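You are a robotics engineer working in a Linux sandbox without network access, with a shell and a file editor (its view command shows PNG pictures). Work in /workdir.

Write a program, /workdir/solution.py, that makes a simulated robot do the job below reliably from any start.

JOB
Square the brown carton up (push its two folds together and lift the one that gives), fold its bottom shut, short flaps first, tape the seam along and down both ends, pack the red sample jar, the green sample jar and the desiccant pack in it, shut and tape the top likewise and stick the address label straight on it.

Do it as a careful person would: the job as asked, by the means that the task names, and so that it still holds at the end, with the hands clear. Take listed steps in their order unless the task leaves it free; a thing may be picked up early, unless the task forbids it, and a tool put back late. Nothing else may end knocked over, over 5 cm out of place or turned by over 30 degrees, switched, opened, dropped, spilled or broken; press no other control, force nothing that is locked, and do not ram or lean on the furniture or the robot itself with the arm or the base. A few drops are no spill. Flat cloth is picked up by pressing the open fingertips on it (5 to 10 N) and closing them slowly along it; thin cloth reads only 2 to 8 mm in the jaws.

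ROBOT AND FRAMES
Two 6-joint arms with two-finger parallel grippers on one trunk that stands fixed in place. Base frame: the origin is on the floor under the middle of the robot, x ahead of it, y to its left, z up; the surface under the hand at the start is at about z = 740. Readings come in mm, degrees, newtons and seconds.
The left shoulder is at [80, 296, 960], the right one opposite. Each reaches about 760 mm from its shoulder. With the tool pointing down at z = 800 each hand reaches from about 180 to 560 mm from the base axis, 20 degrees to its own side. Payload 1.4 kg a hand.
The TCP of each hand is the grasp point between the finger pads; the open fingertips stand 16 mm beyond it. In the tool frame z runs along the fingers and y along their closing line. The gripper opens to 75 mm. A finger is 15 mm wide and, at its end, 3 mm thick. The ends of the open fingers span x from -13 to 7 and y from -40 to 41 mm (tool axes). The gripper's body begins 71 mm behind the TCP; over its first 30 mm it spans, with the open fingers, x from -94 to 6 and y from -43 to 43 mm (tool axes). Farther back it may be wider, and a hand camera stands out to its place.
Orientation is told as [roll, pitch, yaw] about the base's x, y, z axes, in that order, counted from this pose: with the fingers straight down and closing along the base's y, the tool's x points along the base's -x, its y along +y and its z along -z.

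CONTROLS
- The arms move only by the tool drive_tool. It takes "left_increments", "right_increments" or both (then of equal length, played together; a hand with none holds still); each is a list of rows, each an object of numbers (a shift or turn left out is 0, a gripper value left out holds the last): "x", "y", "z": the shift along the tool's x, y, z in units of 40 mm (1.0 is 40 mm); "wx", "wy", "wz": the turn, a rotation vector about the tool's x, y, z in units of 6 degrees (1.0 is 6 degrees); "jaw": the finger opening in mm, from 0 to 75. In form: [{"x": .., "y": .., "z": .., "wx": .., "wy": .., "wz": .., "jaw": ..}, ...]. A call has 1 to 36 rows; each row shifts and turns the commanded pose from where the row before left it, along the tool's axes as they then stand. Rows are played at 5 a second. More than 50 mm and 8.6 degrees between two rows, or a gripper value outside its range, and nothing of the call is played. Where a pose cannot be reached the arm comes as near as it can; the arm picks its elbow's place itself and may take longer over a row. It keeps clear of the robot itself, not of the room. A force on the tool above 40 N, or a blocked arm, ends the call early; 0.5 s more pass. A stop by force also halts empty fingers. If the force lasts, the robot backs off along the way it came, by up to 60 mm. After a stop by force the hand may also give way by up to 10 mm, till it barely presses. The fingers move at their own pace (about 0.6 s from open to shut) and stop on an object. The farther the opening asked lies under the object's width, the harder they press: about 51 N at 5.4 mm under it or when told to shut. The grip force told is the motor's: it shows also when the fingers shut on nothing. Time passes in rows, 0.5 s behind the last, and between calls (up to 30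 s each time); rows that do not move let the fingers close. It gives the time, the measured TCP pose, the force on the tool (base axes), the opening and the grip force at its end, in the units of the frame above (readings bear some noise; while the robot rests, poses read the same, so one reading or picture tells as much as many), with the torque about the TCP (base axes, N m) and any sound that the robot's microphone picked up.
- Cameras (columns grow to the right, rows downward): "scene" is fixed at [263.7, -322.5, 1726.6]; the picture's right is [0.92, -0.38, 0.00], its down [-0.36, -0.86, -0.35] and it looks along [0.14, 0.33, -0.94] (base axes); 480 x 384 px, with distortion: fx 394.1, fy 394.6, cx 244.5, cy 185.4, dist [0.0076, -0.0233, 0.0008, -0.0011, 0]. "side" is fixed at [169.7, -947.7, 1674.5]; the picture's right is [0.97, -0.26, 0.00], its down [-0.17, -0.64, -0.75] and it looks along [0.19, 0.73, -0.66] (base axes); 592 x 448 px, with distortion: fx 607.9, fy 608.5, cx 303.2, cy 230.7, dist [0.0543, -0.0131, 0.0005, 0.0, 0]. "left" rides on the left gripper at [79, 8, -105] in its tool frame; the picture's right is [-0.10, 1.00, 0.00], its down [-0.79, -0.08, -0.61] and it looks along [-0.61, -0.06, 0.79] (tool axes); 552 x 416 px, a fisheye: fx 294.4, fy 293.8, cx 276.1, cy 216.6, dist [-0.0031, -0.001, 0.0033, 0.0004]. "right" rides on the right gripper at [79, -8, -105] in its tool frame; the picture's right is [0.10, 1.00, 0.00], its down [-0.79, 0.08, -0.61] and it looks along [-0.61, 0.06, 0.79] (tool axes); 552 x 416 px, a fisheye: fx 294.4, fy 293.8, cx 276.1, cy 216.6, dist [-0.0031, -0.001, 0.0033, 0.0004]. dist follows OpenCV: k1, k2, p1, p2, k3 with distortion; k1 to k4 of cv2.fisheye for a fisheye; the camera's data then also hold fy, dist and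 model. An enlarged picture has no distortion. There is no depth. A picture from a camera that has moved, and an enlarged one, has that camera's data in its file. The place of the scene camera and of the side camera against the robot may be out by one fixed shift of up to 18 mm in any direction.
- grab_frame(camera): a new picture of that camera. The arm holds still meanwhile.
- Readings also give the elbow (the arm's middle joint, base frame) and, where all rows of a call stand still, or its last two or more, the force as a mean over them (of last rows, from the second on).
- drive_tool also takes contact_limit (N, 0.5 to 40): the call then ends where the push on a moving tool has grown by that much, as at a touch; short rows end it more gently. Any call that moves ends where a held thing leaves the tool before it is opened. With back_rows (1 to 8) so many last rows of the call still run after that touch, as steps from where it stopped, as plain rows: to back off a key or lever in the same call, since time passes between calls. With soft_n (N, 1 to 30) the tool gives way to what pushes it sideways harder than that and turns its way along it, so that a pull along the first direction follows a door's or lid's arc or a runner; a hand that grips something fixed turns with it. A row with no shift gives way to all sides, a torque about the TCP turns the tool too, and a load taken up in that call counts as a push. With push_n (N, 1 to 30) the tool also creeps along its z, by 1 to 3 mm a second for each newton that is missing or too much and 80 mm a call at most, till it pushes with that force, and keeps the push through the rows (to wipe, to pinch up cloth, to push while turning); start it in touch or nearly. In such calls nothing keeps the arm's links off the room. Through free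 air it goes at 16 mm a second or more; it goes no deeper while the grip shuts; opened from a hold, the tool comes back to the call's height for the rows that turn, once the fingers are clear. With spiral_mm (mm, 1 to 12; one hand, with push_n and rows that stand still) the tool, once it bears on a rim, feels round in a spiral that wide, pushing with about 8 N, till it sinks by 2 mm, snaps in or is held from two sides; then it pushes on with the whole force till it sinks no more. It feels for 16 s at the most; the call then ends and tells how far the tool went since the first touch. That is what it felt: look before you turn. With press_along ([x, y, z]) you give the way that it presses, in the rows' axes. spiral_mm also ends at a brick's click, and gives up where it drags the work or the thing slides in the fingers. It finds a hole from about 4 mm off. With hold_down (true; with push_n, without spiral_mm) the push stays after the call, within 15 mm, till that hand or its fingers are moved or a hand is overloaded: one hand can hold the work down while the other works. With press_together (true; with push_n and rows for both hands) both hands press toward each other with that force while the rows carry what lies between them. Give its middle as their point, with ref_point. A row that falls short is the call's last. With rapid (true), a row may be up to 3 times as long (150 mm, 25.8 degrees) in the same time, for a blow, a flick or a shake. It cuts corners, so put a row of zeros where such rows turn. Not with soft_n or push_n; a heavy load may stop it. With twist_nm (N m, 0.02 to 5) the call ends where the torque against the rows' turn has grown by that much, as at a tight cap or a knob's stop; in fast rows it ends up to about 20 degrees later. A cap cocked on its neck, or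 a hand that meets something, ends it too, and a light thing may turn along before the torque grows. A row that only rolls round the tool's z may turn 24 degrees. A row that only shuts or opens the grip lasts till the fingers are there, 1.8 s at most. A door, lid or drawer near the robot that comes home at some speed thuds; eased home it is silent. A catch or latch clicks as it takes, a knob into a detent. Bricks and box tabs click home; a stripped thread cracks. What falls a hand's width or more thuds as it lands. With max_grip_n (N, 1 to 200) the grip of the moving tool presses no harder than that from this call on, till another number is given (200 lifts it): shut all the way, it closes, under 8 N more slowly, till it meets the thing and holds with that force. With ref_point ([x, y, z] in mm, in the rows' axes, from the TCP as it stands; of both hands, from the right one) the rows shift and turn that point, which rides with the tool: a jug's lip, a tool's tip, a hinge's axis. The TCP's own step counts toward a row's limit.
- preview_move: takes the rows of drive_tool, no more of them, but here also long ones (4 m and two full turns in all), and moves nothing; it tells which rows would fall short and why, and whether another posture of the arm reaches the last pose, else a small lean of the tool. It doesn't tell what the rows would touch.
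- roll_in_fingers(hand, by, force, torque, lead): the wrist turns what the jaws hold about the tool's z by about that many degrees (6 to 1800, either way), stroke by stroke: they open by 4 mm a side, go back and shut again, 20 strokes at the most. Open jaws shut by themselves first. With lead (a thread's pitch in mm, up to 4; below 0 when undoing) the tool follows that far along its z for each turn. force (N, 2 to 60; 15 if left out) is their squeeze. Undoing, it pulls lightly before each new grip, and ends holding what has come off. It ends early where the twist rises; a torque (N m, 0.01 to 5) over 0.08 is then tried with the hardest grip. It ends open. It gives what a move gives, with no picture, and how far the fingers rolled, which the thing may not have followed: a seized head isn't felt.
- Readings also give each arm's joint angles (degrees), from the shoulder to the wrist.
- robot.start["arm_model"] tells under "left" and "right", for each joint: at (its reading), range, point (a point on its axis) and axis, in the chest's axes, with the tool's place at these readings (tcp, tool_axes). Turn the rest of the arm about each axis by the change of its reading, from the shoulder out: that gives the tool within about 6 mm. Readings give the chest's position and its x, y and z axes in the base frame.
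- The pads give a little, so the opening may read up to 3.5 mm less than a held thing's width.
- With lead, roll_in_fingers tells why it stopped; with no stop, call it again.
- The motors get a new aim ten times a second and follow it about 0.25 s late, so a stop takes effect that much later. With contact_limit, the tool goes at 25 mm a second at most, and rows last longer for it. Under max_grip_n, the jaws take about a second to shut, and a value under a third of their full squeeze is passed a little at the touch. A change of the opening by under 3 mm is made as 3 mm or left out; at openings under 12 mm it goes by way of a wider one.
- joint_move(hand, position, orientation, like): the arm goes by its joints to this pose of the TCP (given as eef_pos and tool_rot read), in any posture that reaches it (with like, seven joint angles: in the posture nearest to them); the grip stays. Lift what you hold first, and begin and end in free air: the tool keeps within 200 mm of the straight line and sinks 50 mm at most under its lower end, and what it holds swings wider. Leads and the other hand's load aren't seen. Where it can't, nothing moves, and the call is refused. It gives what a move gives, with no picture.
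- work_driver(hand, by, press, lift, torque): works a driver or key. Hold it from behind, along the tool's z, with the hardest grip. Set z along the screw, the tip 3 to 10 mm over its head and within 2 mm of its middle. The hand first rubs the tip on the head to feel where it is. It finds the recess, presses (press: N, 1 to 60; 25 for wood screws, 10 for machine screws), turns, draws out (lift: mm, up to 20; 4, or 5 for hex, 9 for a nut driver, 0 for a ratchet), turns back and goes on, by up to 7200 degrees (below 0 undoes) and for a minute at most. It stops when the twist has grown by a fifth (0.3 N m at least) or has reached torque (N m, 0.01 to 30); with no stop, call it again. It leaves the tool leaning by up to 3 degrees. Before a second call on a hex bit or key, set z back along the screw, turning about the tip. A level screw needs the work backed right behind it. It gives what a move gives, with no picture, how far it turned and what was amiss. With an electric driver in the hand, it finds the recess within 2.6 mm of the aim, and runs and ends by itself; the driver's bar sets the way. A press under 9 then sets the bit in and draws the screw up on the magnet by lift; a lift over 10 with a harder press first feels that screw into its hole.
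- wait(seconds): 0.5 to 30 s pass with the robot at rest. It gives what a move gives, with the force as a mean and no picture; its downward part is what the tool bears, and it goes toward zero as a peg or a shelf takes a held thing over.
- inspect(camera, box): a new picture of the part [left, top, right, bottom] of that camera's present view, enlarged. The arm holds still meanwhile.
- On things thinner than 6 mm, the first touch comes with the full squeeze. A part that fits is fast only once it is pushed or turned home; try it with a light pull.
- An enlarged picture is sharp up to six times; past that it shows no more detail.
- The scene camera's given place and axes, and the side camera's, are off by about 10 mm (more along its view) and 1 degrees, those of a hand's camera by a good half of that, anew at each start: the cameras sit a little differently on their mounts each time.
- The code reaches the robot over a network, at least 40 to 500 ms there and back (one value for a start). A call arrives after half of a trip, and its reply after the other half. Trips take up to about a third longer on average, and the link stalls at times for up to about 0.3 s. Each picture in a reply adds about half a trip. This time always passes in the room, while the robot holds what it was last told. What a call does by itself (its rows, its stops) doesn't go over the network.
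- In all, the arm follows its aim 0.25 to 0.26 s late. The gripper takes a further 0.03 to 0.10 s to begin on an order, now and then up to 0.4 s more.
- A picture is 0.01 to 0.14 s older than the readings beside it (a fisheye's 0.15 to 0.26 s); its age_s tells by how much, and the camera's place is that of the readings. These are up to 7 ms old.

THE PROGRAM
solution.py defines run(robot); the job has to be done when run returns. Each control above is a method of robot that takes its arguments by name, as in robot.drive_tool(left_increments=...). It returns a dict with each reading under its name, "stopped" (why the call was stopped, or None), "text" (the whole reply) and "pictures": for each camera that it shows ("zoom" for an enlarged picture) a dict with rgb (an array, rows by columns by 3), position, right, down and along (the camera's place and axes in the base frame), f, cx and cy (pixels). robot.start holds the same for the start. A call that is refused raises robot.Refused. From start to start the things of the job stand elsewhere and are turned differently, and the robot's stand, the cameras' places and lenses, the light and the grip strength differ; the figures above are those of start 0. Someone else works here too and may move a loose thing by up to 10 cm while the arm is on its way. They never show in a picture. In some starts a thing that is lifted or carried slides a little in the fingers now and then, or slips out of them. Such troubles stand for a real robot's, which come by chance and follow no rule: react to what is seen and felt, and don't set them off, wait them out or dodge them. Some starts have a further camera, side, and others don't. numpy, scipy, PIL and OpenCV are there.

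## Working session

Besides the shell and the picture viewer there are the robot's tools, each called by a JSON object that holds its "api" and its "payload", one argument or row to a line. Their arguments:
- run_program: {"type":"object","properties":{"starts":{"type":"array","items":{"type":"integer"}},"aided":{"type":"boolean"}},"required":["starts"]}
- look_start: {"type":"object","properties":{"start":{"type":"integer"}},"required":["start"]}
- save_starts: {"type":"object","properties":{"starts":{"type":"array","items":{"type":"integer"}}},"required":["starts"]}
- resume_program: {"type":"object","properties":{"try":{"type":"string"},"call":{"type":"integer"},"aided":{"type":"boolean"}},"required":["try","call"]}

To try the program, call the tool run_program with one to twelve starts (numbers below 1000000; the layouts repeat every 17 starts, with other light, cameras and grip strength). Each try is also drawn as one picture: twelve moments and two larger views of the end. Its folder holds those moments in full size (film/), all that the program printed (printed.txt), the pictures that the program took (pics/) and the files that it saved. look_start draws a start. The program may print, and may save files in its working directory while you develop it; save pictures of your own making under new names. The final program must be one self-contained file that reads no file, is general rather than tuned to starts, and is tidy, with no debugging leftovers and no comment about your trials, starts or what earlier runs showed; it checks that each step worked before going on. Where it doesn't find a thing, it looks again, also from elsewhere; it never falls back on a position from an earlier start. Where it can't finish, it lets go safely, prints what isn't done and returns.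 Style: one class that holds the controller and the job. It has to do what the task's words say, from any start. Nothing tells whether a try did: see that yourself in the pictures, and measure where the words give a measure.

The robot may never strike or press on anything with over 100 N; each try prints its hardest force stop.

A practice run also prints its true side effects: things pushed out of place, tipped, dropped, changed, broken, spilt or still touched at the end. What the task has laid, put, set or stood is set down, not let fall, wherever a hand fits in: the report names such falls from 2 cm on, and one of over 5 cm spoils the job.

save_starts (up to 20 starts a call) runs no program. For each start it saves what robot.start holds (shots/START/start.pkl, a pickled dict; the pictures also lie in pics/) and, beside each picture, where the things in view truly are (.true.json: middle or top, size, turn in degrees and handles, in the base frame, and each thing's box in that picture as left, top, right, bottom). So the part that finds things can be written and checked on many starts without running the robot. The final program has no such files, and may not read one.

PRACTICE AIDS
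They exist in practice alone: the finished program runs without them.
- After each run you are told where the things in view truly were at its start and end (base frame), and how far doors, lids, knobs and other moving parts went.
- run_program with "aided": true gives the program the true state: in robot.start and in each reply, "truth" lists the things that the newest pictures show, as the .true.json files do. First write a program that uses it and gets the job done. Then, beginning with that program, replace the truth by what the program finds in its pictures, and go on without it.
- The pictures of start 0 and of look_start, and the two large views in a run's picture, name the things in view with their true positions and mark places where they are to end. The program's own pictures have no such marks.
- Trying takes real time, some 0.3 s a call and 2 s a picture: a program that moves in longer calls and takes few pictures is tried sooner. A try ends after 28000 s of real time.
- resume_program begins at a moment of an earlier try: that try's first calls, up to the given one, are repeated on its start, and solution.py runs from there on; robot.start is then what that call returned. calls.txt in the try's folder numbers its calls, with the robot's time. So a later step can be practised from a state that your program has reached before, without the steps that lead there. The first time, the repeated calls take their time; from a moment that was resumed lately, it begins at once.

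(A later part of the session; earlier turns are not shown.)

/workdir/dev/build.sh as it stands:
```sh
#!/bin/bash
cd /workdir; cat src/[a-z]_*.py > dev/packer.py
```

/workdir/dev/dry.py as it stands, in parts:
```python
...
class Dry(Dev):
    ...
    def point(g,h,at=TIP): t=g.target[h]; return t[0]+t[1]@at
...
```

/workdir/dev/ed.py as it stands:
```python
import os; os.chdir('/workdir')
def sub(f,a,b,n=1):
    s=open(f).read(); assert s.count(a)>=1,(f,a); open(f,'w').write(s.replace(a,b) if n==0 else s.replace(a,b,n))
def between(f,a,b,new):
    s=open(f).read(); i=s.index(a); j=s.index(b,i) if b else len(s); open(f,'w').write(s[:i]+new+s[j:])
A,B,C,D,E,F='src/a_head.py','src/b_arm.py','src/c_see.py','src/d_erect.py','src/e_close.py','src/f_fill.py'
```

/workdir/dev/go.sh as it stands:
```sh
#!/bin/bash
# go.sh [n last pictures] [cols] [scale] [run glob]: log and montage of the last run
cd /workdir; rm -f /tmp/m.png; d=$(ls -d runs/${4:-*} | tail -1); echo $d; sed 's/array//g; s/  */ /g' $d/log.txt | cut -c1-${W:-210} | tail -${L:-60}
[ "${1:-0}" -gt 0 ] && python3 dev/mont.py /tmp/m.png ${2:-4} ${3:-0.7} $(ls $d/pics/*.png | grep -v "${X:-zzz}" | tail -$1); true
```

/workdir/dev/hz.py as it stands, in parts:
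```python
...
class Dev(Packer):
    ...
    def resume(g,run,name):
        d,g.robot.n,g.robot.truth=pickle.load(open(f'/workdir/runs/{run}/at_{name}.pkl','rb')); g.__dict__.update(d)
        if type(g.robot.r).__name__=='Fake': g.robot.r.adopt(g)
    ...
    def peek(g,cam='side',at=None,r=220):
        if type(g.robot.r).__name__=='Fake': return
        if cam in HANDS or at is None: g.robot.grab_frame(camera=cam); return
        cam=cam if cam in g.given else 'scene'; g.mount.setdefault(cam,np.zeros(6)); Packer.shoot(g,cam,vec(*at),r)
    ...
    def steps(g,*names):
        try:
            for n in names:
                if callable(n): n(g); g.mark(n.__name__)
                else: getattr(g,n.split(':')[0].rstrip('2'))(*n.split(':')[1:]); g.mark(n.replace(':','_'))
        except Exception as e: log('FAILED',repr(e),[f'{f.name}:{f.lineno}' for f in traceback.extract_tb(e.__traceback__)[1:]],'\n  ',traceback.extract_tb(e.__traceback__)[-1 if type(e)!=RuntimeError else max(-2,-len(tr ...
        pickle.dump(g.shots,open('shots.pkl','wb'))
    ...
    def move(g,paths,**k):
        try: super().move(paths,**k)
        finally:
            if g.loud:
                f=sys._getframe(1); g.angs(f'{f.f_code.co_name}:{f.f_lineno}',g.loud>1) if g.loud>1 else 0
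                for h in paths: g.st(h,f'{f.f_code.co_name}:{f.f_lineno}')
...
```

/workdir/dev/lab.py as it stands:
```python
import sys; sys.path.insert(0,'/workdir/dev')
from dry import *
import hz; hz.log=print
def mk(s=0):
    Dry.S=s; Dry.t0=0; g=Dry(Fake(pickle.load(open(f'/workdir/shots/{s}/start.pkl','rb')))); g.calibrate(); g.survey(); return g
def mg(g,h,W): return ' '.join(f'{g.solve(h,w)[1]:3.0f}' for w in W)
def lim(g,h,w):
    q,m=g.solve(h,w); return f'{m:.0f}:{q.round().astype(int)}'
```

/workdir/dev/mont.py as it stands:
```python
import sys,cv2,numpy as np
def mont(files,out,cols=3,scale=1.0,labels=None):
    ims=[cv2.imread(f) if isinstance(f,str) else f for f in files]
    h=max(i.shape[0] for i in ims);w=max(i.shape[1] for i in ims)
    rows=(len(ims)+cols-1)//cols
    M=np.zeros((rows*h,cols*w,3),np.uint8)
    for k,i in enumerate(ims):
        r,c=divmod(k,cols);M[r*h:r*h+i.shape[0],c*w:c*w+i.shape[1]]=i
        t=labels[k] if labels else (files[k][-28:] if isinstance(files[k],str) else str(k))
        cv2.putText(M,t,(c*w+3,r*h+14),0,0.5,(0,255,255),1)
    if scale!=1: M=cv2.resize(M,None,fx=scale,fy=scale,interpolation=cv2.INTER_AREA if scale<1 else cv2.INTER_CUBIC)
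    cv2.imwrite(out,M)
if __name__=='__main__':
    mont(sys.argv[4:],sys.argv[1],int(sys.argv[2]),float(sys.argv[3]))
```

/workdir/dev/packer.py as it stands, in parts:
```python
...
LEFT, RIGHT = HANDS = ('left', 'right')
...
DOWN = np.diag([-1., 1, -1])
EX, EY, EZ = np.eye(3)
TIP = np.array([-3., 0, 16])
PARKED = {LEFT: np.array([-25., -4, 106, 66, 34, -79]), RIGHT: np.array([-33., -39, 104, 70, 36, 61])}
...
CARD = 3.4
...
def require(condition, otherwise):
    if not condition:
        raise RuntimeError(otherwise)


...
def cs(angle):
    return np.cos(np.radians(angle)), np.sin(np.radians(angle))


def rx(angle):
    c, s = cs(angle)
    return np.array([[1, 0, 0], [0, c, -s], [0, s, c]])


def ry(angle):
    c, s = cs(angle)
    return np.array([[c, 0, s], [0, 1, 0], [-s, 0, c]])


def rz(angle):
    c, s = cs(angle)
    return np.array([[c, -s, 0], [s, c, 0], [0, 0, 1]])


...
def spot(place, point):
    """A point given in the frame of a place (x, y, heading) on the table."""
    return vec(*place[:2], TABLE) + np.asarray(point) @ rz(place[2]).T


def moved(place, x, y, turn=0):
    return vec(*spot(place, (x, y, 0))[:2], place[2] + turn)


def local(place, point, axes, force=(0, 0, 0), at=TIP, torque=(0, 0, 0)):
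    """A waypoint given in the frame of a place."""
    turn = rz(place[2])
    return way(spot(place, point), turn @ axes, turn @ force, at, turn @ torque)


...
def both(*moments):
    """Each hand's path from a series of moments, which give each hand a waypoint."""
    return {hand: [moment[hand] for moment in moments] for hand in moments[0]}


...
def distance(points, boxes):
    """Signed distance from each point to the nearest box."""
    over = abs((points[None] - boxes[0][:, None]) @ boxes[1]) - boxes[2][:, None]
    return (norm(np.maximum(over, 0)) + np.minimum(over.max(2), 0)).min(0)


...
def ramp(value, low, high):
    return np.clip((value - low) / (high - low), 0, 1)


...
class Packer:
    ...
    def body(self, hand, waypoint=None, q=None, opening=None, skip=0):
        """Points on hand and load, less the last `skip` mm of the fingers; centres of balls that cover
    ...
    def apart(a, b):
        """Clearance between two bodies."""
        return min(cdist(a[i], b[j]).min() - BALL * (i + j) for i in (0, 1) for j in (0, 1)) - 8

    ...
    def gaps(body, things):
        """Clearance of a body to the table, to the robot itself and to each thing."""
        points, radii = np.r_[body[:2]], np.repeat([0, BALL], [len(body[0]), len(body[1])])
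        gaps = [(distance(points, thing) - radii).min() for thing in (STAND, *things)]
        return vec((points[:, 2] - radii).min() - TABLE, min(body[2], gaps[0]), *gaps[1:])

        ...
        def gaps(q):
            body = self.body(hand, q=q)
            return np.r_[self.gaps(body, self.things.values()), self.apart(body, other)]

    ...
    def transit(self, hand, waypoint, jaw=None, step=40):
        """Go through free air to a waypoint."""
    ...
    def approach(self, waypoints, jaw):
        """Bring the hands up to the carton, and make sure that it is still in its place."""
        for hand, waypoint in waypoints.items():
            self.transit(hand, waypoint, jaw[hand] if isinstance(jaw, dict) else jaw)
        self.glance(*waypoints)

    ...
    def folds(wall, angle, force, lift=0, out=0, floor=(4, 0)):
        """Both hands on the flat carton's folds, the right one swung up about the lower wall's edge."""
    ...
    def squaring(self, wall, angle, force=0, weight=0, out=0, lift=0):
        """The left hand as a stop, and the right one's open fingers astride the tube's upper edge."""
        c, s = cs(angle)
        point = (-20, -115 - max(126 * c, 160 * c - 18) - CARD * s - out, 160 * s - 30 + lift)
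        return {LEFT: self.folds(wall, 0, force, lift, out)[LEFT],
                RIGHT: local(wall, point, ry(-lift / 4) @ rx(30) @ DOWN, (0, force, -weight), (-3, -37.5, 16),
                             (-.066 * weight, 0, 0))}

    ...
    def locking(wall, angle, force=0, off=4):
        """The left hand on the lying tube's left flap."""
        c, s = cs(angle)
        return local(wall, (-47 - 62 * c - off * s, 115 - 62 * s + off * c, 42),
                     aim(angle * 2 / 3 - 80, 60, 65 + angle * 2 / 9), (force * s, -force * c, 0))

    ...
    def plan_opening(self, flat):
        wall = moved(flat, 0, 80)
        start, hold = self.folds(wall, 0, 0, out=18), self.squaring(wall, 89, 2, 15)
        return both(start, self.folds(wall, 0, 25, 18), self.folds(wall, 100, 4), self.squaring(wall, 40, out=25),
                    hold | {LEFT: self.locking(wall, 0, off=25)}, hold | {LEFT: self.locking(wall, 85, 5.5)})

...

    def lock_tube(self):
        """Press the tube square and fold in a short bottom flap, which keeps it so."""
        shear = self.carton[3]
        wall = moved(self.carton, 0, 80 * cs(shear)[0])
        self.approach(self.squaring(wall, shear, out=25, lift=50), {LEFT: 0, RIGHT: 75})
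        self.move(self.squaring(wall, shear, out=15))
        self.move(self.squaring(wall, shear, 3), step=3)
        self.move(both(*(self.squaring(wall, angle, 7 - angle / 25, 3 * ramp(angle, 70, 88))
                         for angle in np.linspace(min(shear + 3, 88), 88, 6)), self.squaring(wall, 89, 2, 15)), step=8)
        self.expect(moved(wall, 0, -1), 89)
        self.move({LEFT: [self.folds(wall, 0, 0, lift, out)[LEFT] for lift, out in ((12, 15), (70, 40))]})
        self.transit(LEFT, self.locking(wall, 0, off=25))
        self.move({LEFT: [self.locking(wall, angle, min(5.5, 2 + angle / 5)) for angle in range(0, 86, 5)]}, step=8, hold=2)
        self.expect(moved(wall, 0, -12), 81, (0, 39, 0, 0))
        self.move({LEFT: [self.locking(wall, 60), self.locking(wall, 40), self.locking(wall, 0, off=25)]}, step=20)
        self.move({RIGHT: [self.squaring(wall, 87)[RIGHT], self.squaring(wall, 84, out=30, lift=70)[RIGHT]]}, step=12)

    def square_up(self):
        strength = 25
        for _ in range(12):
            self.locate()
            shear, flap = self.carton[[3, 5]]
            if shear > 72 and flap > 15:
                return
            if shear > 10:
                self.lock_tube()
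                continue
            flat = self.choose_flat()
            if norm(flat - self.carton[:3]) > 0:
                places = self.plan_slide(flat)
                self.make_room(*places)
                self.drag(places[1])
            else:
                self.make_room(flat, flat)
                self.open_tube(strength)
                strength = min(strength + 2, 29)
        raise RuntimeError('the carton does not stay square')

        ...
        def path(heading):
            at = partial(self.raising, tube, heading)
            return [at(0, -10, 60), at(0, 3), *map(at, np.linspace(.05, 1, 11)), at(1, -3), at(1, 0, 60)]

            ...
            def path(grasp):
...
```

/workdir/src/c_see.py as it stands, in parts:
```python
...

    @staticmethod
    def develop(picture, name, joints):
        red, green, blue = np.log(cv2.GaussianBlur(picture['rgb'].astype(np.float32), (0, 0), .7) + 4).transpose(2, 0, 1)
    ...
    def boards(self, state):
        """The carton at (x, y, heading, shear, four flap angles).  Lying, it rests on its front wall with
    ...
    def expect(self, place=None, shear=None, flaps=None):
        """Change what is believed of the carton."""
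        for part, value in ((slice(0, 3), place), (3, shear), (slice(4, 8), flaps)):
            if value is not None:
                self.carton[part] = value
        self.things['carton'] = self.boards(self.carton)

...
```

```bash
cd /workdir; L=100 W=190 bash dev/go.sh
```

```text
runs/055_start0
#71 seen [ 446 -212 -3 1 0 0 0 0] | [ 445.7 -210.7 -92.4] z=746 tilt=0
#87 seen [ 448 -194 -2 35 0 0 0 0] | [ 447.9 -194.3 -91.4] z=790 tilt=0?
#104 seen [ 449 -141 -2 81 0 39 0 0] | [ 437.5 -100.2 -87.4] z=753 tilt=0?
FAILED RuntimeError('the carton is not seen as expected') ['square_up:1118', 'locate:48', 'locate:776'] 
 try: super().locate(*a,**k)
== failed call 104 t=220.7
```

```bash
cd /workdir; cat > solution.py <<'E'
import sys; sys.path.insert(0,'/workdir/dev')
from hz import *
def run(robot):
    g=Dev(robot); g.resume('055_start0','87')
    def a(g):
        shear = g.carton[3]; wall = moved(g.carton, 0, 80 * cs(shear)[0]); P=lambda:g.peek('side',spot(g.carton,(0,0,60)),260)
        g.approach(g.squaring(wall, shear, out=25, lift=50), {LEFT: 0, RIGHT: 75}); g.loud=2
        g.move(g.squaring(wall, shear, out=15)); P()
        g.move(g.squaring(wall, shear, 3), step=3); P()
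        for angle in (38,48,58,68): g.move(g.squaring(wall, angle, 7 - angle / 25), step=8); P()
    g.steps(a)
E
```

```text
(no output)
```

{"api": "resume_program", "payload": {
  "try": "055_start0",
  "call": 19,
  "aided": true
}}

```text
start 0: the program ran to its end; ended at 37 s after 1 calls; force stops 0; side effects: none; picture: runs/056_start0/film.png
truly, at the start (base frame, mm): brown carton middle [412.0, -70.0, 742.0], turned -90.0 degrees; red sample jar middle [300.0, 237.0, 760.0], turned 121.0 degrees; brown carton inside top [367.0, -70.0, 823.0], turned -90.0 degrees; green sample jar middle [424.0, 189.0, 760.0], turned -6.0 degrees; desiccant pack middle [430.0, 304.0, 752.0], turned -174.0 degrees; address label middle [527.0, 190.0, 815.0], turned -90.0 degrees; brown carton left bottom flap middle [325.0, -35.0, 748.0], turned to 0.0 degrees (shut 90.0, open 0.0); brown carton front bottom flap middle [321.0, -70.0, 742.0], turned to 0.0 degrees (shut 90.0, open 0.0); brown carton left wall middle [412.0, -35.0, 748.0], turned to 2.0 degrees (shut 90.0, open 0.0); brown carton back bottom flap middle [321.0, -230.0, 751.0], turned to 0.0 degrees (shut 90.0, open 0.0); brown carton right bottom flap middle [324.0, -265.0, 745.0], turned to -0.0 degrees (shut 90.0, open 0.0); brown carton back wall middle [412.0, -230.0, 751.0], turned to 178.0 degrees (shut 90.0, open 0.0); brown carton left top flap middle [499.0, -35.0, 748.0], turned to 0.0 degrees (shut 90.0, open 0.0); brown carton front top flap middle [503.0, -70.0, 742.0], turned to 0.0 degrees (shut 90.0, open 0.0); brown carton right wall middle [412.0, -265.0, 745.0], turned to 2.0 degrees (shut 90.0, open 0.0); brown carton back top flap middle [503.0, -230.0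, 751.0], turned to 0.0 degrees (shut 90.0, open 0.0)
truly, at the end (base frame, mm): brown carton middle [412.0, -70.0, 742.0], turned -90.0 degrees; red sample jar middle [300.0, 237.0, 760.0], turned 121.0 degrees; brown carton inside top [367.0, -70.0, 823.0], turned -90.0 degrees; green sample jar middle [424.0, 189.0, 760.0], turned -6.0 degrees; desiccant pack middle [430.0, 304.0, 752.0], turned -174.0 degrees; address label middle [527.0, 190.0, 815.0], turned -90.0 degrees; label feeder middle [553.0, 190.0, 777.0], turned -90.0 degrees; brown carton left top flap middle [499.0, -35.0, 748.0], turned to 0.0 degrees (shut 90.0, open 0.0); brown carton left wall middle [412.0, -35.0, 748.0], turned to 2.0 degrees (shut 90.0, open 0.0); brown carton front top flap middle [503.0, -70.0, 742.0], turned to 0.0 degrees (shut 90.0, open 0.0); brown carton left bottom flap middle [325.0, -35.0, 748.0], turned to 0.0 degrees (shut 90.0, open 0.0); brown carton front bottom flap middle [321.0, -70.0, 742.0], turned to 0.0 degrees (shut 90.0, open 0.0); brown carton back top flap middle [503.0, -230.0, 751.0], turned to 0.0 degrees (shut 90.0, open 0.0); brown carton back wall middle [412.0, -230.0, 751.0], turned to 178.0 degrees (shut 90.0, open 0.0); brown carton right top flap middle [499.0, -265.0, 745.0], turned to -0.0 degrees (shut 90.0, open 0.0); brown carton back bottom flap middle [321.0, -230.0, 751.0], turned to 0.0 degrees (shut 90.0, open 0.0)
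truly, parts that move: brown carton left bottom flap turns from 90 (shut) to 0 (open) degrees: 0 at the start, 0 to 0 on the way, 0 at the end; brown carton front bottom flap turns from 90 (shut) to 0 (open) degrees: 0 at the start, 0 to 0 on the way, 0 at the end; brown carton left wall turns from 90 (shut) to 0 (open) degrees: 2 at the start, 2 to 2 on the way, 2 at the end; brown carton back bottom flap turns from 90 (shut) to 0 (open) degrees: 0 at the start, 0 to 0 on the way, 0 at the end; brown carton right bottom flap turns from 90 (shut) to 0 (open) degrees: -0 at the start, -0 to -0 on the way, -0 at the end; brown carton back wall turns from 90 (shut) to 0 (open) degrees: 178 at the start, 178 to 178 on the way, 178 at the end; brown carton left top flap turns from 90 (shut) to 0 (open) degrees: 0 at the start, 0 to 0 on the way, 0 at the end; brown carton front top flap turns from 90 (shut) to 0 (open) degrees: 0 at the start, 0 to 0 on the way, 0 at the end
```

```bash
cd /workdir; head -3 runs/055_start0/calls.txt; tail -2 runs/055_start0/calls.txt; X=scene L=100 W=190 bash dev/go.sh 6 3 0.7
```

```text
1 3.8 s drive_tool
2 4.7 s joint_move
3 8.2 s drive_tool
103 221.1 s grab_frame
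104 221.3 s grab_frame
runs/056_start0
#88 SHORT 
FAILED RuntimeError('a move fell short') ['a:7', 'approach:539', 'transit:497', 'play:359', 'drive:343'] 
 self.drive(**arguments)
== failed call 88 t=36.5
```

{"api": "resume_program", "payload": {
  "try": "055_start0",
  "call": 87,
  "aided": true
}}

```text
start 0: the program ran to its end; ended at 193 s after 22 calls; force stops 0; side effects: parcel right is still touched; parcel back is still touched; parcel left is still touched; picture: runs/057_start0/film.png
truly, at the start (base frame, mm): brown carton middle [412.0, -70.0, 742.0], turned -90.0 degrees; red sample jar middle [300.0, 237.0, 760.0], turned 121.0 degrees; brown carton inside top [367.0, -70.0, 823.0], turned -90.0 degrees; green sample jar middle [424.0, 189.0, 760.0], turned -6.0 degrees; desiccant pack middle [430.0, 304.0, 752.0], turned -174.0 degrees; address label middle [527.0, 190.0, 815.0], turned -90.0 degrees; brown carton left bottom flap middle [325.0, -35.0, 748.0], turned to 0.0 degrees (shut 90.0, open 0.0); brown carton front bottom flap middle [321.0, -70.0, 742.0], turned to 0.0 degrees (shut 90.0, open 0.0); brown carton left wall middle [412.0, -35.0, 748.0], turned to 2.0 degrees (shut 90.0, open 0.0); brown carton back bottom flap middle [321.0, -230.0, 751.0], turned to 0.0 degrees (shut 90.0, open 0.0); brown carton right bottom flap middle [324.0, -265.0, 745.0], turned to -0.0 degrees (shut 90.0, open 0.0); brown carton back wall middle [412.0, -230.0, 751.0], turned to 178.0 degrees (shut 90.0, open 0.0); brown carton left top flap middle [499.0, -35.0, 748.0], turned to 0.0 degrees (shut 90.0, open 0.0); brown carton front top flap middle [503.0, -70.0, 742.0], turned to 0.0 degrees (shut 90.0, open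 0.0); brown carton right wall middle [412.0, -265.0, 745.0], turned to 2.0 degrees (shut 90.0, open 0.0); brown carton back top flap middle [503.0, -230.0, 751.0], turned to 0.0 degrees (shut 90.0, open 0.0)
truly, at the end (base frame, mm): brown carton middle [458.0, -122.0, 750.0], turned -91.0 degrees; red sample jar middle [300.0, 237.0, 760.0], turned 121.0 degrees; brown carton inside top [414.0, -115.0, 832.0], turned -91.0 degrees; green sample jar middle [424.0, 189.0, 760.0], turned -6.0 degrees; desiccant pack middle [430.0, 304.0, 752.0], turned -174.0 degrees; address label middle [527.0, 190.0, 815.0], turned -90.0 degrees; brown carton right wall middle [455.0, -274.0, 832.0], turned to 59.1 degrees (shut 90.0, open 0.0); brown carton back wall middle [456.0, -193.0, 897.0], turned to 120.9 degrees (shut 90.0, open 0.0); brown carton left wall middle [460.0, -41.0, 816.0], turned to 59.1 degrees (shut 90.0, open 0.0); brown carton right bottom flap middle [367.0, -272.0, 832.0], turned to -0.0 degrees (shut 90.0, open 0.0); brown carton left bottom flap middle [373.0, -39.0, 816.0], turned to 0.0 degrees (shut 90.0, open 0.0); brown carton back bottom flap middle [365.0, -191.0, 897.0], turned to 0.0 degrees (shut 90.0, open 0.0); brown carton right top flap middle [542.0, -276.0, 832.0], turned to -0.0 degrees (shut 90.0, open 0.0); brown carton back top flap middle [548.0, -195.0, 897.0], turned to 0.0 degrees (shut 90.0, open 0.0); brown carton front bottom flap middle [367.0, -120.0, 750.0], turned to 0.1 degrees (shut 90.0, open 0.0); brown carton left top flap middle [547.0, -44.0, 816.0], turned to 0.0 degrees (shut 90.0, open 0.0)
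truly, parts that move: brown carton left bottom flap turns from 90 (shut) to 0 (open) degrees: 0 at the start, 0 to 0 on the way, 0 at the end; brown carton front bottom flap turns from 90 (shut) to 0 (open) degrees: 0 at the start, 0 to 0.1 on the way, 0.1 at the end; brown carton left wall turns from 90 (shut) to 0 (open) degrees: 2 at the start, 2 to 98.4 on the way, 59.1 at the end; brown carton back bottom flap turns from 90 (shut) to 0 (open) degrees: 0 at the start, 0 to 0 on the way, 0 at the end; brown carton right bottom flap turns from 90 (shut) to 0 (open) degrees: -0 at the start, -0 to -0 on the way, -0 at the end; brown carton back wall turns from 90 (shut) to 0 (open) degrees: 178 at the start, 81.6 to 178 on the way, 120.9 at the end; brown carton left top flap turns from 90 (shut) to 0 (open) degrees: 0 at the start, 0 to 0 on the way, 0 at the end; brown carton front top flap turns from 90 (shut) to 0 (open) degrees: 0 at the start, 0 to 0.2 on the way, 0.2 at the end
```

```bash
cd /workdir; X=scene L=100 W=170 bash dev/go.sh 6 3 0.7
```

```text
runs/057_start0
#93 a:8 rw=35 [ 447.9 -194.3 -91.4] z=790 tilt=0
#93 a:8 l tip=[433.8 6.2 746.1] e=[0.2 1.6 2. ] er=[-0.4 -0.2 -0.5] F=[-1.8 1.3 1. ] w=0.0
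#93 a:8 r tip=[ 424.7 -340.7 823.8] e=[1.2 0.1 3.5] er=[ 0.1 -1. -0. ] F=[-4.6 2.4 1. ] w=75.0
#96 a:9 rw=36 [ 447.9 -187.8 -92.4] z=790 tilt=0
#96 a:9 l tip=[427.4 -6.5 741.6] e=[-5.5 3.8 -2.2] er=[ 0.2 1.3 -0.4] F=[-5.2 5.3 5.6] w=0.0
#96 a:9 r tip=[ 421.8 -316.2 822.2] e=[-1.8 9.1 1.6] er=[ 2.4 0.7 -0.1] F=[ 1.7 -2.3 0.4] w=75.0
#99 a:10 rw=42 [ 447.4 -184.8 -92.4] z=798 tilt=0
#99 a:10 l tip=[426.1 -7.9 740.6] e=[-6.8 2.4 -3.1] er=[ 0.2 1.3 -0.4] F=[-3. 6.6 4.3] w=0.0
#99 a:10 r tip=[ 419.5 -303.4 831.3] e=[-4.1 16.4 3.4] er=[ 4.7 1.6 -0.4] F=[ 5.4 -4.6 -1.2] w=75.0
#102 a:10 rw=52 [ 448. -175.3 -92.4] z=807 tilt=0
#102 a:10 l tip=[426.4 -8.3 740.9] e=[-6.5 2. -2.9] er=[ 0.1 1.2 -0.5] F=[-0.5 4.2 4.6] w=0.0
#102 a:10 r tip=[ 420.4 -283.2 850.8] e=[-3.7 18. 2.5] er=[ 4.7 1.4 -0.5] F=[ 2.2 -2.5 0.3] w=75.0
#105 a:10 rw=56 [ 449. -168.3 -92.4] z=816 tilt=2
#105 a:10 l tip=[426.4 -8.5 741.1] e=[-6.5 1.8 -2.7] er=[ 0.1 1.3 -0.4] F=[-0.2 5. 4.6] w=0.0
#105 a:10 r tip=[ 422.9 -271.3 866.4] e=[-2. 8.2 1.5] er=[ 3.5 0.6 -0.2] F=[-0.3 -5.6 -0.4] w=75.0
#108 a:10 rw=59 [ 450.1 -161.8 -91.4] z=824 tilt=4
#108 a:10 l tip=[426.6 -8.4 741. ] e=[-6.3 1.9 -2.8] er=[ 0.1 1.3 -0.4] F=[-1.2 3.9 5.3] w=0.0
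#108 a:10 r tip=[ 424.1 -261.7 879.8] e=[-1.6 -1. 2.5] er=[ 1.7 0.1 -0.6] F=[-2.2 -5.5 1.4] w=75.1
== a call 109 t=193.0
```

View /tmp/m.png

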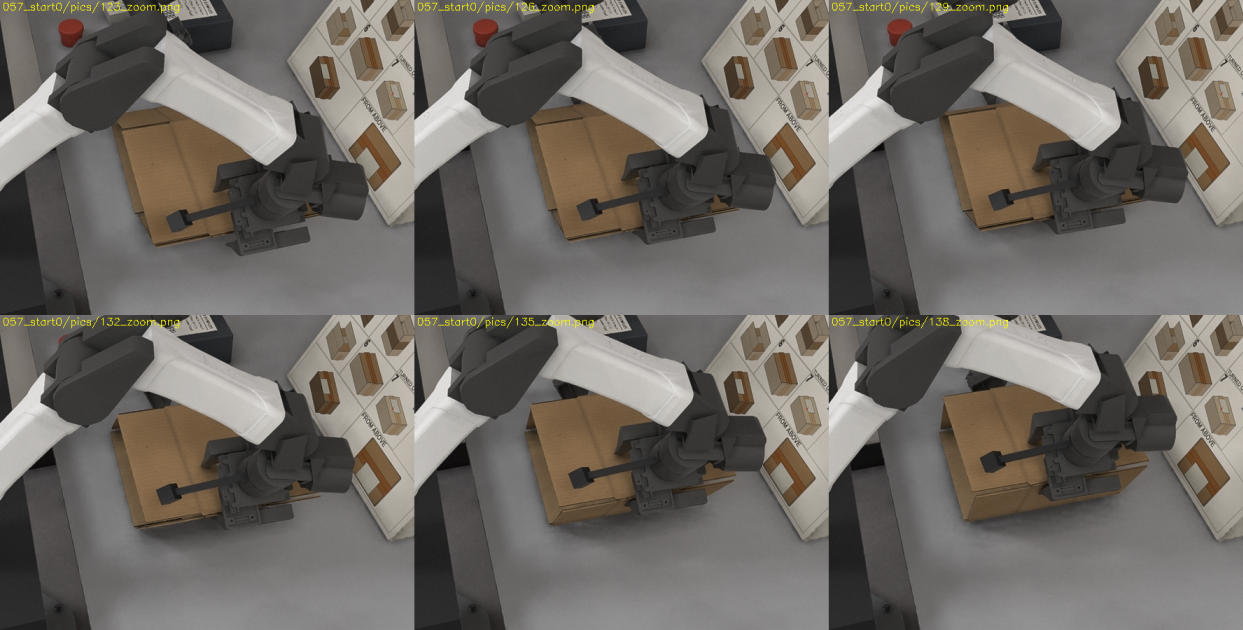

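```bash
cd /workdir; python3 - <<'E'
import sys; sys.path.insert(0,'dev')
from ed import *
between(D,"        self.move(both(*(self.squaring(wall, angle, 7 - angle","        self.expect(moved(wall, 0, -1), 89)",'''        angles = np.linspace(min(shear + 3, 88), 88, 8)
        weights, (c, s) = 4.5 * ramp(angles, 25, 55), cs(angles)
        self.move(both(*map(partial(self.squaring, wall), angles, (4 + weights * c) / s, weights)), step=8, hold=2)
        self.move(self.squaring(wall, 89, 2, 15), step=8)
''')
E
bash dev/build.sh
cat > solution.py <<'E'
import sys; sys.path.insert(0,'/workdir/dev')
from hz import *
def run(robot):
    g=Dev(robot); g.resume('055_start0','87')
    def a(g): g.loud=2; g.lock_tube(); g.loud=0
    g.steps(a,'square_up','stand_up','fold_short','fold_long','tape','turn_over','pack:red','pack:green','pack:pack','fold_short2','fold_long2','tape2')
E
```

```text
(no output)
```

{"api": "resume_program", "payload": {
  "try": "055_start0",
  "call": 87,
  "aided": true
}}

```text
start 0: the program ran to its end; ended at 224 s after 26 calls; force stops 0; side effects: none; picture: runs/058_start0/film.png
truly, at the start (base frame, mm): brown carton middle [412.0, -70.0, 742.0], turned -90.0 degrees; red sample jar middle [300.0, 237.0, 760.0], turned 121.0 degrees; brown carton inside top [367.0, -70.0, 823.0], turned -90.0 degrees; green sample jar middle [424.0, 189.0, 760.0], turned -6.0 degrees; desiccant pack middle [430.0, 304.0, 752.0], turned -174.0 degrees; address label middle [527.0, 190.0, 815.0], turned -90.0 degrees; brown carton left bottom flap middle [325.0, -35.0, 748.0], turned to 0.0 degrees (shut 90.0, open 0.0); brown carton front bottom flap middle [321.0, -70.0, 742.0], turned to 0.0 degrees (shut 90.0, open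 0.0); brown carton left wall middle [412.0, -35.0, 748.0], turned to 2.0 degrees (shut 90.0, open 0.0); brown carton back bottom flap middle [321.0, -230.0, 751.0], turned to 0.0 degrees (shut 90.0, open 0.0); brown carton right bottom flap middle [324.0, -265.0, 745.0], turned to -0.0 degrees (shut 90.0, open 0.0); brown carton back wall middle [412.0, -230.0, 751.0], turned to 178.0 degrees (shut 90.0, open 0.0); brown carton left top flap middle [499.0, -35.0, 748.0], turned to 0.0 degrees (shut 90.0, open 0.0); brown carton front top flap middle [503.0, -70.0, 742.0], turned to 0.0 degrees (shut 90.0, open 0.0); brown carton right wall middle [412.0, -265.0, 745.0], turned to 2.0 degrees (shut 90.0, open 0.0); brown carton back top flap middle [503.0, -230.0, 751.0], turned to 0.0 degrees (shut 90.0, open 0.0)
truly, at the end (base frame, mm): brown carton middle [435.0, -10.0, 742.0], turned -86.0 degrees; red sample jar middle [300.0, 237.0, 760.0], turned 121.0 degrees; brown carton inside top [391.0, -13.0, 824.0], turned -86.0 degrees; green sample jar middle [424.0, 189.0, 760.0], turned -6.0 degrees; desiccant pack middle [430.0, 304.0, 752.0], turned -174.0 degrees; address label middle [527.0, 190.0, 815.0], turned -90.0 degrees; label feeder middle [553.0, 190.0, 777.0], turned -90.0 degrees; brown carton left bottom flap middle [345.0, 19.0, 754.0], turned to 0.6 degrees (shut 90.0, open 0.0); brown carton left wall middle [432.0, 26.0, 754.0], turned to 5.9 degrees (shut 90.0, open 0.0); brown carton left top flap middle [519.0, 33.0, 754.0], turned to 0.0 degrees (shut 90.0, open 0.0); brown carton front bottom flap middle [344.0, -17.0, 742.0], turned to -0.1 degrees (shut 90.0, open 0.0); brown carton back bottom flap middle [356.0, -176.0, 762.0],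 turned to 0.0 degrees (shut 90.0, open 0.0)
truly, parts that move: brown carton left bottom flap turns from 90 (shut) to 0 (open) degrees: 0 at the start, 0 to 1 on the way, 0.6 at the end; brown carton front bottom flap turns from 90 (shut) to 0 (open) degrees: 0 at the start, -0.5 to 0.1 on the way, -0.1 at the end; brown carton left wall turns from 90 (shut) to 0 (open) degrees: 2 at the start, 2 to 51.7 on the way, 5.9 at the end; brown carton back bottom flap turns from 90 (shut) to 0 (open) degrees: 0 at the start, 0 to 0 on the way, 0 at the end; brown carton right bottom flap turns from 90 (shut) to 0 (open) degrees: -0 at the start, -0.1 to -0 on the way, -0.1 at the end; brown carton back wall turns from 90 (shut) to 0 (open) degrees: 178 at the start, 128.3 to 178 on the way, 174.1 at the end; brown carton left top flap turns from 90 (shut) to 0 (open) degrees: 0 at the start, 0 to 0 on the way, 0 at the end; brown carton front top flap turns from 90 (shut) to 0 (open) degrees: 0 at the start, 0 to 0.2 on the way, 0.1 at the end
```

```bash
cd /workdir; L=100 W=170 bash dev/go.sh
```

```text
runs/058_start0
#93 lock_tube:1103 rw=35 [ 447.9 -194.3 -91.4] z=790 tilt=0
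#93 lock_tube:1103 l tip=[433.5 6.9 746.1] e=[-0.1 2.3 2.1] er=[-0.1 -0.1 -0.3] F=[-1.8 1.4 1.8] w=0.0
#93 lock_tube:1103 r tip=[ 424.7 -340.5 823.9] e=[1.3 0.3 3.6] er=[ 0. -0.5 -0.1] F=[-5.9 2.4 0.2] w=75.0
#95 lock_tube:1104 rw=36 [ 447.9 -188.8 -92.4] z=790 tilt=0
#95 lock_tube:1104 l tip=[427.5 -7.6 741.9] e=[-5.4 2.7 -2. ] er=[-0. 1. -0.5] F=[-2.8 5.2 3.7] w=0.0
#95 lock_tube:1104 r tip=[ 421.8 -316.3 822. ] e=[-1.7 9. 1.4] er=[ 2.5 0.9 -0. ] F=[ 0.1 -1. -1.4] w=75.0
#97 lock_tube:1107 rw=52 [ 451.6 -158.8 -91.4] z=836 tilt=11
#97 lock_tube:1107 l tip=[426.6 -6.9 741.4] e=[-6.2 3.5 -2.4] er=[ 0. 1.8 -0.3] F=[-2.9 8.4 7.7] w=0.0
#97 lock_tube:1107 r tip=[ 428.9 -252.7 896.4] e=[ 1.5 -33.3 8.1] er=[-3.5 -1.5 -0.9] F=[ -1.5 -16. 11.4] w=75.2
#99 lock_tube:1108 rw=52 [ 452.1 -157.8 -91.4] z=834 tilt=10
#99 lock_tube:1108 l tip=[427.7 -4.6 741. ] e=[-5.2 5.6 -2.7] er=[0.2 2. 0.1] F=[-3.5 4.9 7.1] w=0.0
#99 lock_tube:1108 r tip=[ 429.4 -252.1 894.5] e=[ 1.8 -34.9 6.1] er=[-3.1 -1.7 -1.3] F=[ -1.3 -14.6 16. ] w=75.1
#101 lock_tube:1110 rw=21 [ 447.5 -107.3 -89.4] z=814 tilt=13
#101 lock_tube:1110 l tip=[431.6 31.2 804. ] e=[-2.7 1.4 -9.8] er=[0.6 0.6 0.1] F=[-0.8 -0.5 -4. ] w=0.0
#104 lock_tube:1112 rw=8 [ 465.4 -111.9 -92.4] z=810 tilt=17
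#104 lock_tube:1112 l tip=[415.6 -70.6 811.1] e=[19.7 2.8 27.7] er=[-3.6 -4.5 3. ] F=[-1.9 2.2 2.3] w=0.0
#106 lock_tube:1114 rw=6 [434.1 -92.7 -86.4] z=752 tilt=0
#106 lock_tube:1114 l tip=[342.5 17.3 775.8] e=[-2.4 2.8 -6.1] er=[0.5 0.6 0.2] F=[-1.5 -1.4 -4.5] w=0.0
#108 lock_tube:1115 rw=6 [434.1 -92.7 -86.4] z=752 tilt=0
#108 lock_tube:1115 r tip=[ 419.9 -256.7 952.8] e=[-0.1 0.5 -4. ] er=[-0.6 0.9 -0.3] F=[ 6.1 -1.5 1.2] w=75.0
== a call 108 t=215.8
#113 seen [ 449 -141 -2 81 0 39 0 0] | [434.1 -92.7 -86.4] z=752 tilt=0?
FAILED RuntimeError('the carton is not seen as expected') ['square_up:1120', 'locate:48', 'locate:776'] 
 try: super().locate(*a,**k)
== failed call 113 t=223.1
```

```bash
cd /workdir; python3 - <<'E'
import sys; sys.path.insert(0,'dev')
from ed import *
between(D,"        angles = np.linspace(min(shear + 3","        self.expect(moved(wall, 0, -1), 89)",'''        self.move(both(*(self.squaring(wall, angle, 3.5 / cs(angle)[1]) for angle in np.linspace(shear, 90, 8))), step=8, hold=2)
        self.move(both(self.squaring(wall, 90, 3, 2), self.squaring(wall, 89, 2, 15)), step=8, turn=3)
''')
between(D,"        point = (-20, -115 - max(126","    @staticmethod\n    def locking",'''        point = (-20, -115 - max(136 * c, 160 * c - 18) - CARD * s - out, 160 * s - 21 + lift)
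        return {LEFT: self.folds(wall, 0, force, lift, out)[LEFT],
                RIGHT: local(wall, point, ry(-lift / 4) @ rx(22 if weight else 36) @ DOWN, (0, force, -weight),
                             (-3, -37.5, 16), (-.07 * weight, 0, 0))}

''')
sub(D,'''"""The left hand as a stop, and the right one's open fingers astride the tube's upper edge."""''','''"""The left hand as a stop, and the right one's open fingers astride the tube's upper edge:
        one pushes the wall up, and the other comes down on the roof only to put a weight on it."""''')
sub(D,"[self.squaring(wall, 87)[RIGHT], self.squaring(wall, 84, out=30, lift=70)[RIGHT]]","[self.squaring(wall, 88, weight=.1)[RIGHT], self.squaring(wall, 84)[RIGHT],\n                           self.squaring(wall, 80, out=25, lift=60)[RIGHT]]")
E
bash dev/build.sh
python3 - <<'E'
import sys; sys.path.insert(0,'/workdir/dev')
from lab import *
g=mk(0); g.steps('square_up','stand_up')
E
```

```text
 gun [ 347. -519.   10.] [ 360. -599.   25.]
 drag [ 412. -150.    0.] [ 430. -185.    0.]
  tight open_tube 1086 {'r:gun': 3}
  tight open_tube 1090 {'r:gun': 3}
```

{"api": "resume_program", "payload": {
  "try": "055_start0",
  "call": 87,
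  "aided": true
}}

```text
start 0: the program ran to its end; ended at 275 s after 50 calls; force stops 0; side effects: none; picture: runs/059_start0/film.png
truly, at the start (base frame, mm): brown carton middle [412.0, -70.0, 742.0], turned -90.0 degrees; red sample jar middle [300.0, 237.0, 760.0], turned 121.0 degrees; brown carton inside top [367.0, -70.0, 823.0], turned -90.0 degrees; green sample jar middle [424.0, 189.0, 760.0], turned -6.0 degrees; desiccant pack middle [430.0, 304.0, 752.0], turned -174.0 degrees; address label middle [527.0, 190.0, 815.0], turned -90.0 degrees; brown carton left bottom flap middle [325.0, -35.0, 748.0], turned to 0.0 degrees (shut 90.0, open 0.0); brown carton front bottom flap middle [321.0, -70.0, 742.0], turned to 0.0 degrees (shut 90.0, open 0.0); brown carton left wall middle [412.0, -35.0, 748.0], turned to 2.0 degrees (shut 90.0, open 0.0); brown carton back bottom flap middle [321.0, -230.0, 751.0], turned to 0.0 degrees (shut 90.0, open 0.0); brown carton right bottom flap middle [324.0, -265.0, 745.0], turned to -0.0 degrees (shut 90.0, open 0.0); brown carton back wall middle [412.0, -230.0, 751.0], turned to 178.0 degrees (shut 90.0, open 0.0); brown carton left top flap middle [499.0, -35.0, 748.0], turned to 0.0 degrees (shut 90.0, open 0.0); brown carton front top flap middle [503.0, -70.0, 742.0], turned to 0.0 degrees (shut 90.0, open 0.0); brown carton right wall middle [412.0, -265.0, 745.0], turned to 2.0 degrees (shut 90.0, open 0.0); brown carton back top flap middle [503.0, -230.0, 751.0], turned to 0.0 degrees (shut 90.0, open 0.0)
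truly, at the end (base frame, mm): brown carton middle [302.0, -191.0, 871.0], turned -89.0 degrees; red sample jar middle [300.0, 237.0, 760.0], turned 121.0 degrees; brown carton inside top [383.0, -189.0, 916.0], turned -89.0 degrees; green sample jar middle [424.0, 189.0, 760.0], turned -6.0 degrees; desiccant pack middle [430.0, 304.0, 752.0], turned -174.0 degrees; address label middle [527.0, 190.0, 815.0], turned -90.0 degrees; brown carton front bottom flap middle [292.0, -191.0, 962.0], turned to -12.9 degrees (shut 90.0, open 0.0); brown carton left bottom flap middle [356.0, -136.0, 956.0], turned to 21.5 degrees (shut 90.0, open 0.0); brown carton right bottom flap middle [368.0, -356.0, 959.0], turned to 1.3 degrees (shut 90.0, open 0.0); brown carton back bottom flap middle [432.0, -290.0, 963.0], turned to -1.2 degrees (shut 90.0, open 0.0); label feeder middle [553.0, 190.0, 777.0], turned -90.0 degrees; brown carton left wall middle [365.0, -124.0, 871.0], turned to 50.3 degrees (shut 90.0, open 0.0); brown carton right wall middle [368.0, -357.0, 871.0], turned to 50.3 degrees (shut 90.0, open 0.0); brown carton back wall middle [431.0, -290.0, 871.0], turned to 129.7 degrees (shut 90.0, open 0.0); brown carton front top flap middle [301.0, -191.0, 780.0], turned to -0.4 degrees (shut 90.0, open 0.0); brown carton left top flap middle [365.0, -124.0, 784.0], turned to 0.0 degrees (shut 90.0, open 0.0)
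truly, parts that move: brown carton left bottom flap turns from 90 (shut) to 0 (open) degrees: 0 at the start, 0 to 45.5 on the way, 21.5 at the end; brown carton front bottom flap turns from 90 (shut) to 0 (open) degrees: 0 at the start, -29.2 to 0.1 on the way, -12.9 at the end; brown carton left wall turns from 90 (shut) to 0 (open) degrees: 2 at the start, 2 to 98.4 on the way, 50.3 at the end; brown carton back bottom flap turns from 90 (shut) to 0 (open) degrees: 0 at the start, -5.7 to 0 on the way, -1.2 at the end; brown carton right bottom flap turns from 90 (shut) to 0 (open) degrees: -0 at the start, -0 to 7.4 on the way, 1.3 at the end; brown carton back wall turns from 90 (shut) to 0 (open) degrees: 178 at the start, 81.6 to 178 on the way, 129.7 at the end; brown carton left top flap turns from 90 (shut) to 0 (open) degrees: 0 at the start, 0 to 0 on the way, 0 at the end; brown carton front top flap turns from 90 (shut) to 0 (open) degrees: 0 at the start, -9 to 1.4 on the way, -0.4 at the end
```

```bash
cd /workdir; L=100 W=170 bash dev/go.sh
```

```text
runs/059_start0
#93 lock_tube:1104 rw=35 [ 447.9 -194.3 -91.4] z=790 tilt=0
#93 lock_tube:1104 l tip=[434.4 6.9 746.8] e=[0.7 2.3 2.7] er=[-0.4 -0.2 -0.4] F=[-2.1 1. 2.9] w=0.0
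#93 lock_tube:1104 r tip=[ 424.2 -342.7 835.8] e=[0.8 0.3 3.2] er=[ 0. -0.9 -0.1] F=[-4.8 2.3 0.5] w=75.0
#95 lock_tube:1105 rw=37 [ 447.9 -186.8 -92.4] z=792 tilt=0
#95 lock_tube:1105 l tip=[427.8 -6.7 741.7] e=[-5.2 3.6 -2.2] er=[ 0. 1.1 -0.4] F=[-0.2 3.4 4.4] w=0.0
#95 lock_tube:1105 r tip=[ 422.3 -317.7 834.8] e=[-1.1 9.8 1.9] er=[ 2.2 1. -0.3] F=[ 0.5 -1.2 -1.2] w=75.0
#97 lock_tube:1106 rw=91 [ 451.4 -124.8 -91.4] z=838 tilt=7
#97 lock_tube:1106 l tip=[423.2 -17.3 741.9] e=[-9.5 -6.7 -2. ] er=[-0.9 1.2 -1.7] F=[-1.1 1.8 1.6] w=0.0
#97 lock_tube:1106 r tip=[ 426.2 -207.1 903.7] e=[-0.7 8.7 2.4] er=[1.7 0.3 0.2] F=[ 2.4 -2.4 1.4] w=75.0
#99 lock_tube:1107 rw=97 [ 450.3 -125.8 -91.4] z=823 tilt=0
#99 lock_tube:1107 l tip=[424.7 -15. 741. ] e=[-8.1 -4.5 -3. ] er=[-0.7 1.3 -1.3] F=[-2.4 0.2 2.6] w=0.0
#99 lock_tube:1107 r tip=[ 425.7 -204.6 888.4] e=[-1.2 9. -4.9] er=[2.4 0.5 0. ] F=[-3.3 1.1 9.6] w=75.0
#101 lock_tube:1109 rw=98 [ 450.3 -125.8 -91.4] z=823 tilt=0
#101 lock_tube:1109 l tip=[434. 31. 805.7] e=[-0.3 1.1 -8.1] er=[0.4 0.4 0.3] F=[ 1.1 -1.1 -3.4] w=0.0
#104 lock_tube:1111 bbf=-6 lbf=46 rw=98 [ 467.8 -136.4 -98.4] z=823 tilt=0
#104 lock_tube:1111 l tip=[401.7 -39.3 774.1] e=[ 6.2 32.7 -7.3] er=[ 4.7 -0.1 4.7] F=[-5.3 7.3 1.5] w=0.0
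#106 lock_tube:1113 lbf=22 rw=98 [ 467.8 -136.4 -98.4] z=823 tilt=0
#106 lock_tube:1113 l tip=[342.9 17.9 775.3] e=[-2. 3.5 -6.6] er=[0.4 0.8 0.4] F=[-1.6 -0.8 -2.8] w=0.0
#108 lock_tube:1114 lbf=22 rw=76 [ 464.8 -131.9 -100.4] z=824 tilt=1
#108 lock_tube:1114 r tip=[ 419.6 -263.5 953.1] e=[-0. 1.2 -4.6] er=[-0.3 1. 0. ] F=[ 6.2 -1.6 1.6] w=75.0
== a call 108 t=217.1
#113 seen [ 464 -134 -10 76 -1 24 -4 2] | lbf=22 rw=76 [ 464.8 -131.9 -100.4] z=824 tilt=1
== square_up call 113 t=224.5
#125 seen [ 434 -130 93 109 0 25 -6 12] | fbf=-5 lbf=22 rw=72 [ 432.3 -129.1 -87.4] z=871 tilt=90
== stand_up call 125 t=246.0
#137 seen [ 361 -246 92 130 0 196 -12 2] | fbf=-13 lbf=22 rw=50 [ 358.5 -243.6 -89.4] z=871 tilt=90
FAILED RuntimeError('the short flaps do not stay in') ['fold_short:1236', 'require:49'] 
 require(self.carton[[5, 7]].min() > 58, 'the short flaps do not stay in')
== failed call 137 t=274.6
```

```bash
cd /workdir; cat > /tmp/a.py <<'E'
import sys; sys.path.insert(0,'/workdir/dev')
from lab import *
g=mk(0); g.jaw={LEFT:0,RIGHT:75}
for wall in (vec(445,-125,0),vec(420,-210,-10),vec(470,-40,10)):
  print(wall); R=g.body(RIGHT,g.squaring(wall,89,2,15)[RIGHT])
  for a in (0,45,85,100,110,120):
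    w=g.locking(wall,a,5.5); b=g.body(LEFT,w,skip=8); B=g.boards(np.r_[moved(wall,0,0),90,0,a,0,0])
    d=[distance(b[0],tuple(x[k:k+1] for x in B)).min() for k in range(12)]
    print(a,lim(g,LEFT,w),'boards',np.round(d).astype(int)[[1,3,4,7,10]],'gaps',g.gaps(b,[]).round(),'apart',round(g.apart(b,R)))
E
python3 /tmp/a.py
```

```text
[ 445. -125.    0.]
0 25:[ 39  32 149 -59  51 -90] boards [ 42  57   2  49 235] gaps [41. 57.] apart 215
45 22:[ 58  37 140 -66  96 -72] boards [ 38  56   6  30 163] gaps [42. 22.] apart 166
85 47:[ 63  44 119 -41 126 -61] boards [39 53  5 20 96] gaps [42. 30.] apart 113
100 43:[ 62  48 110 -29 135 -56] boards [39 53  4 18 84] gaps [42. 43.] apart 87
110 38:[ 62  51 103 -19 140 -52] boards [39 52  4 21 79] gaps [42. 54.] apart 72
120 34:[ 61  54  95  -8 144 -48] boards [38 50  3 18 77] gaps [41. 58.] apart 58
[ 420. -210.  -10.]
0 25:[ 45  36 135 -46  48 -93] boards [ 42  57   2  49 235] gaps [41. 58.] apart 215
45 30:[ 61  41 129 -58  90 -75] boards [ 38  56   6  30 163] gaps [42. 29.] apart 166
85 50:[ 66  49 108 -38 121 -66] boards [39 53  5 20 96] gaps [42. 24.] apart 113
100 48:[ 66  53  98 -26 130 -61] boards [39 53  4 18 84] gaps [42. 32.] apart 87
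110 42:[ 66  57  90 -17 136 -58] boards [39 52  4 21 79] gaps [42. 39.] apart 72
120 38:[ 66  60  82  -6 140 -54] boards [38 50  3 18 77] gaps [41. 49.] apart 58
[470. -40.  10.]
0 15:[ 31  31 159 -69  53 -88] boards [ 42  57   2  49 235] gaps [41. 45.] apart 215
45 16:[ 53  36 149 -72 101 -69] boards [ 38  56   6  30 163] gaps [42. 20.] apart 166
85 44:[ 57  41 128 -44 130 -58] boards [39 53  5 20 96] gaps [42. 41.] apart 113
100 40:[ 57  44 119 -30 138 -52] boards [39 53  4 18 84] gaps [42. 58.] apart 87
110 36:[ 56  46 112 -20 142 -48] boards [39 52  4 21 79] gaps [42. 58.] apart 72
120 32:[ 55  49 105  -9 146 -43] boards [38 50  3 18 77] gaps [41. 58.] apart 58
```

```bash
cd /workdir; python3 - <<'E'
import sys; sys.path.insert(0,'dev')
from ed import *
between(D,"    def lock_tube(self):","    def square_up",'''    def lock_tube(self):
        """Press the tube square and fold in a short bottom flap, which keeps it so."""
        shear, aimed = self.carton[3], 86
        wall = moved(self.carton, 0, 80 * cs(shear)[0])
        self.approach(self.squaring(wall, shear, out=25, lift=50), {LEFT: 0, RIGHT: 75})
        self.move(self.squaring(wall, shear, out=15))
        self.move(self.squaring(wall, shear, 3), step=3)
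        self.move(both(*(self.squaring(wall, angle, 3.2 / cs(angle)[1]) for angle in np.linspace(shear, aimed, 8))), step=8)
        self.move(self.squaring(wall, aimed, 3, 2), step=8, turn=3)
        for _ in range(4):
            self.move(self.squaring(wall, aimed, 2, 18), step=8, hold=1)
            fold, edge = (self.point(LEFT) - spot(wall, (0, 0, 0))) @ rz(wall[2]), self.point(RIGHT, OUTER)
            short = (((self.point(LEFT) - edge) @ rz(wall[2]))[1] - 240) / 2.4
            aimed += np.clip(short, -8, 8)
            if abs(short) < 1.5:
                break
        require(abs(short) < 5, 'the tube does not get square')
        wall, aimed = moved(wall, 0, fold[1] - 121), aimed - (fold[1] - 121) / 2.4
        self.expect(wall, 90)
        self.move({LEFT: [self.folds(wall, 0, 0, lift, out)[LEFT] for lift, out in ((12, 15), (70, 40))]})
        self.transit(LEFT, self.locking(wall, 0, off=25))
        self.move({LEFT: [self.locking(wall, angle, min(5.5, 2 + angle / 5)) for angle in range(0, 106, 5)]}, step=8, hold=2)
        self.expect(moved(wall, 0, -10), 83, (0, 50, 0, 0))
        self.move({LEFT: [self.locking(wall, 80), self.locking(wall, 45), self.locking(wall, 0, off=25)]}, step=20)
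        self.move({RIGHT: [self.squaring(wall, aimed, weight=.1)[RIGHT], self.squaring(wall, 84)[RIGHT],
                           self.squaring(wall, 80, out=25, lift=60)[RIGHT]]}, step=12)

''')
sub(D,"(0, force, -weight),\n                             (-3, -37.5, 16), (-.07","(0, force, -weight),\n                             OUTER, (-.07")
sub(A,"TIP = np.array([-3., 0, 16])","TIP, OUTER = np.array([-3., 0, 16]), np.array([-3., -37.5, 16])")
sub(D,"self.locking(wall, 85, 5.5)","self.locking(wall, 105, 5.5)")
sub(D,"if shear > 72 and flap > 15:","if abs(shear - 90) < 12 and flap > 30:")
E
bash dev/build.sh
python3 - <<'E'
import sys; sys.path.insert(0,'/workdir/dev')
from lab import *
g=mk(0); g.steps('square_up','stand_up')
E
```

```text
 gun [ 347. -519.   10.] [ 360. -599.   25.]
 drag [ 412. -150.    0.] [ 430. -185.    0.]
  tight open_tube 1086 {'r:gun': 3}
  tight open_tube 1090 {'r:gun': 3}
```

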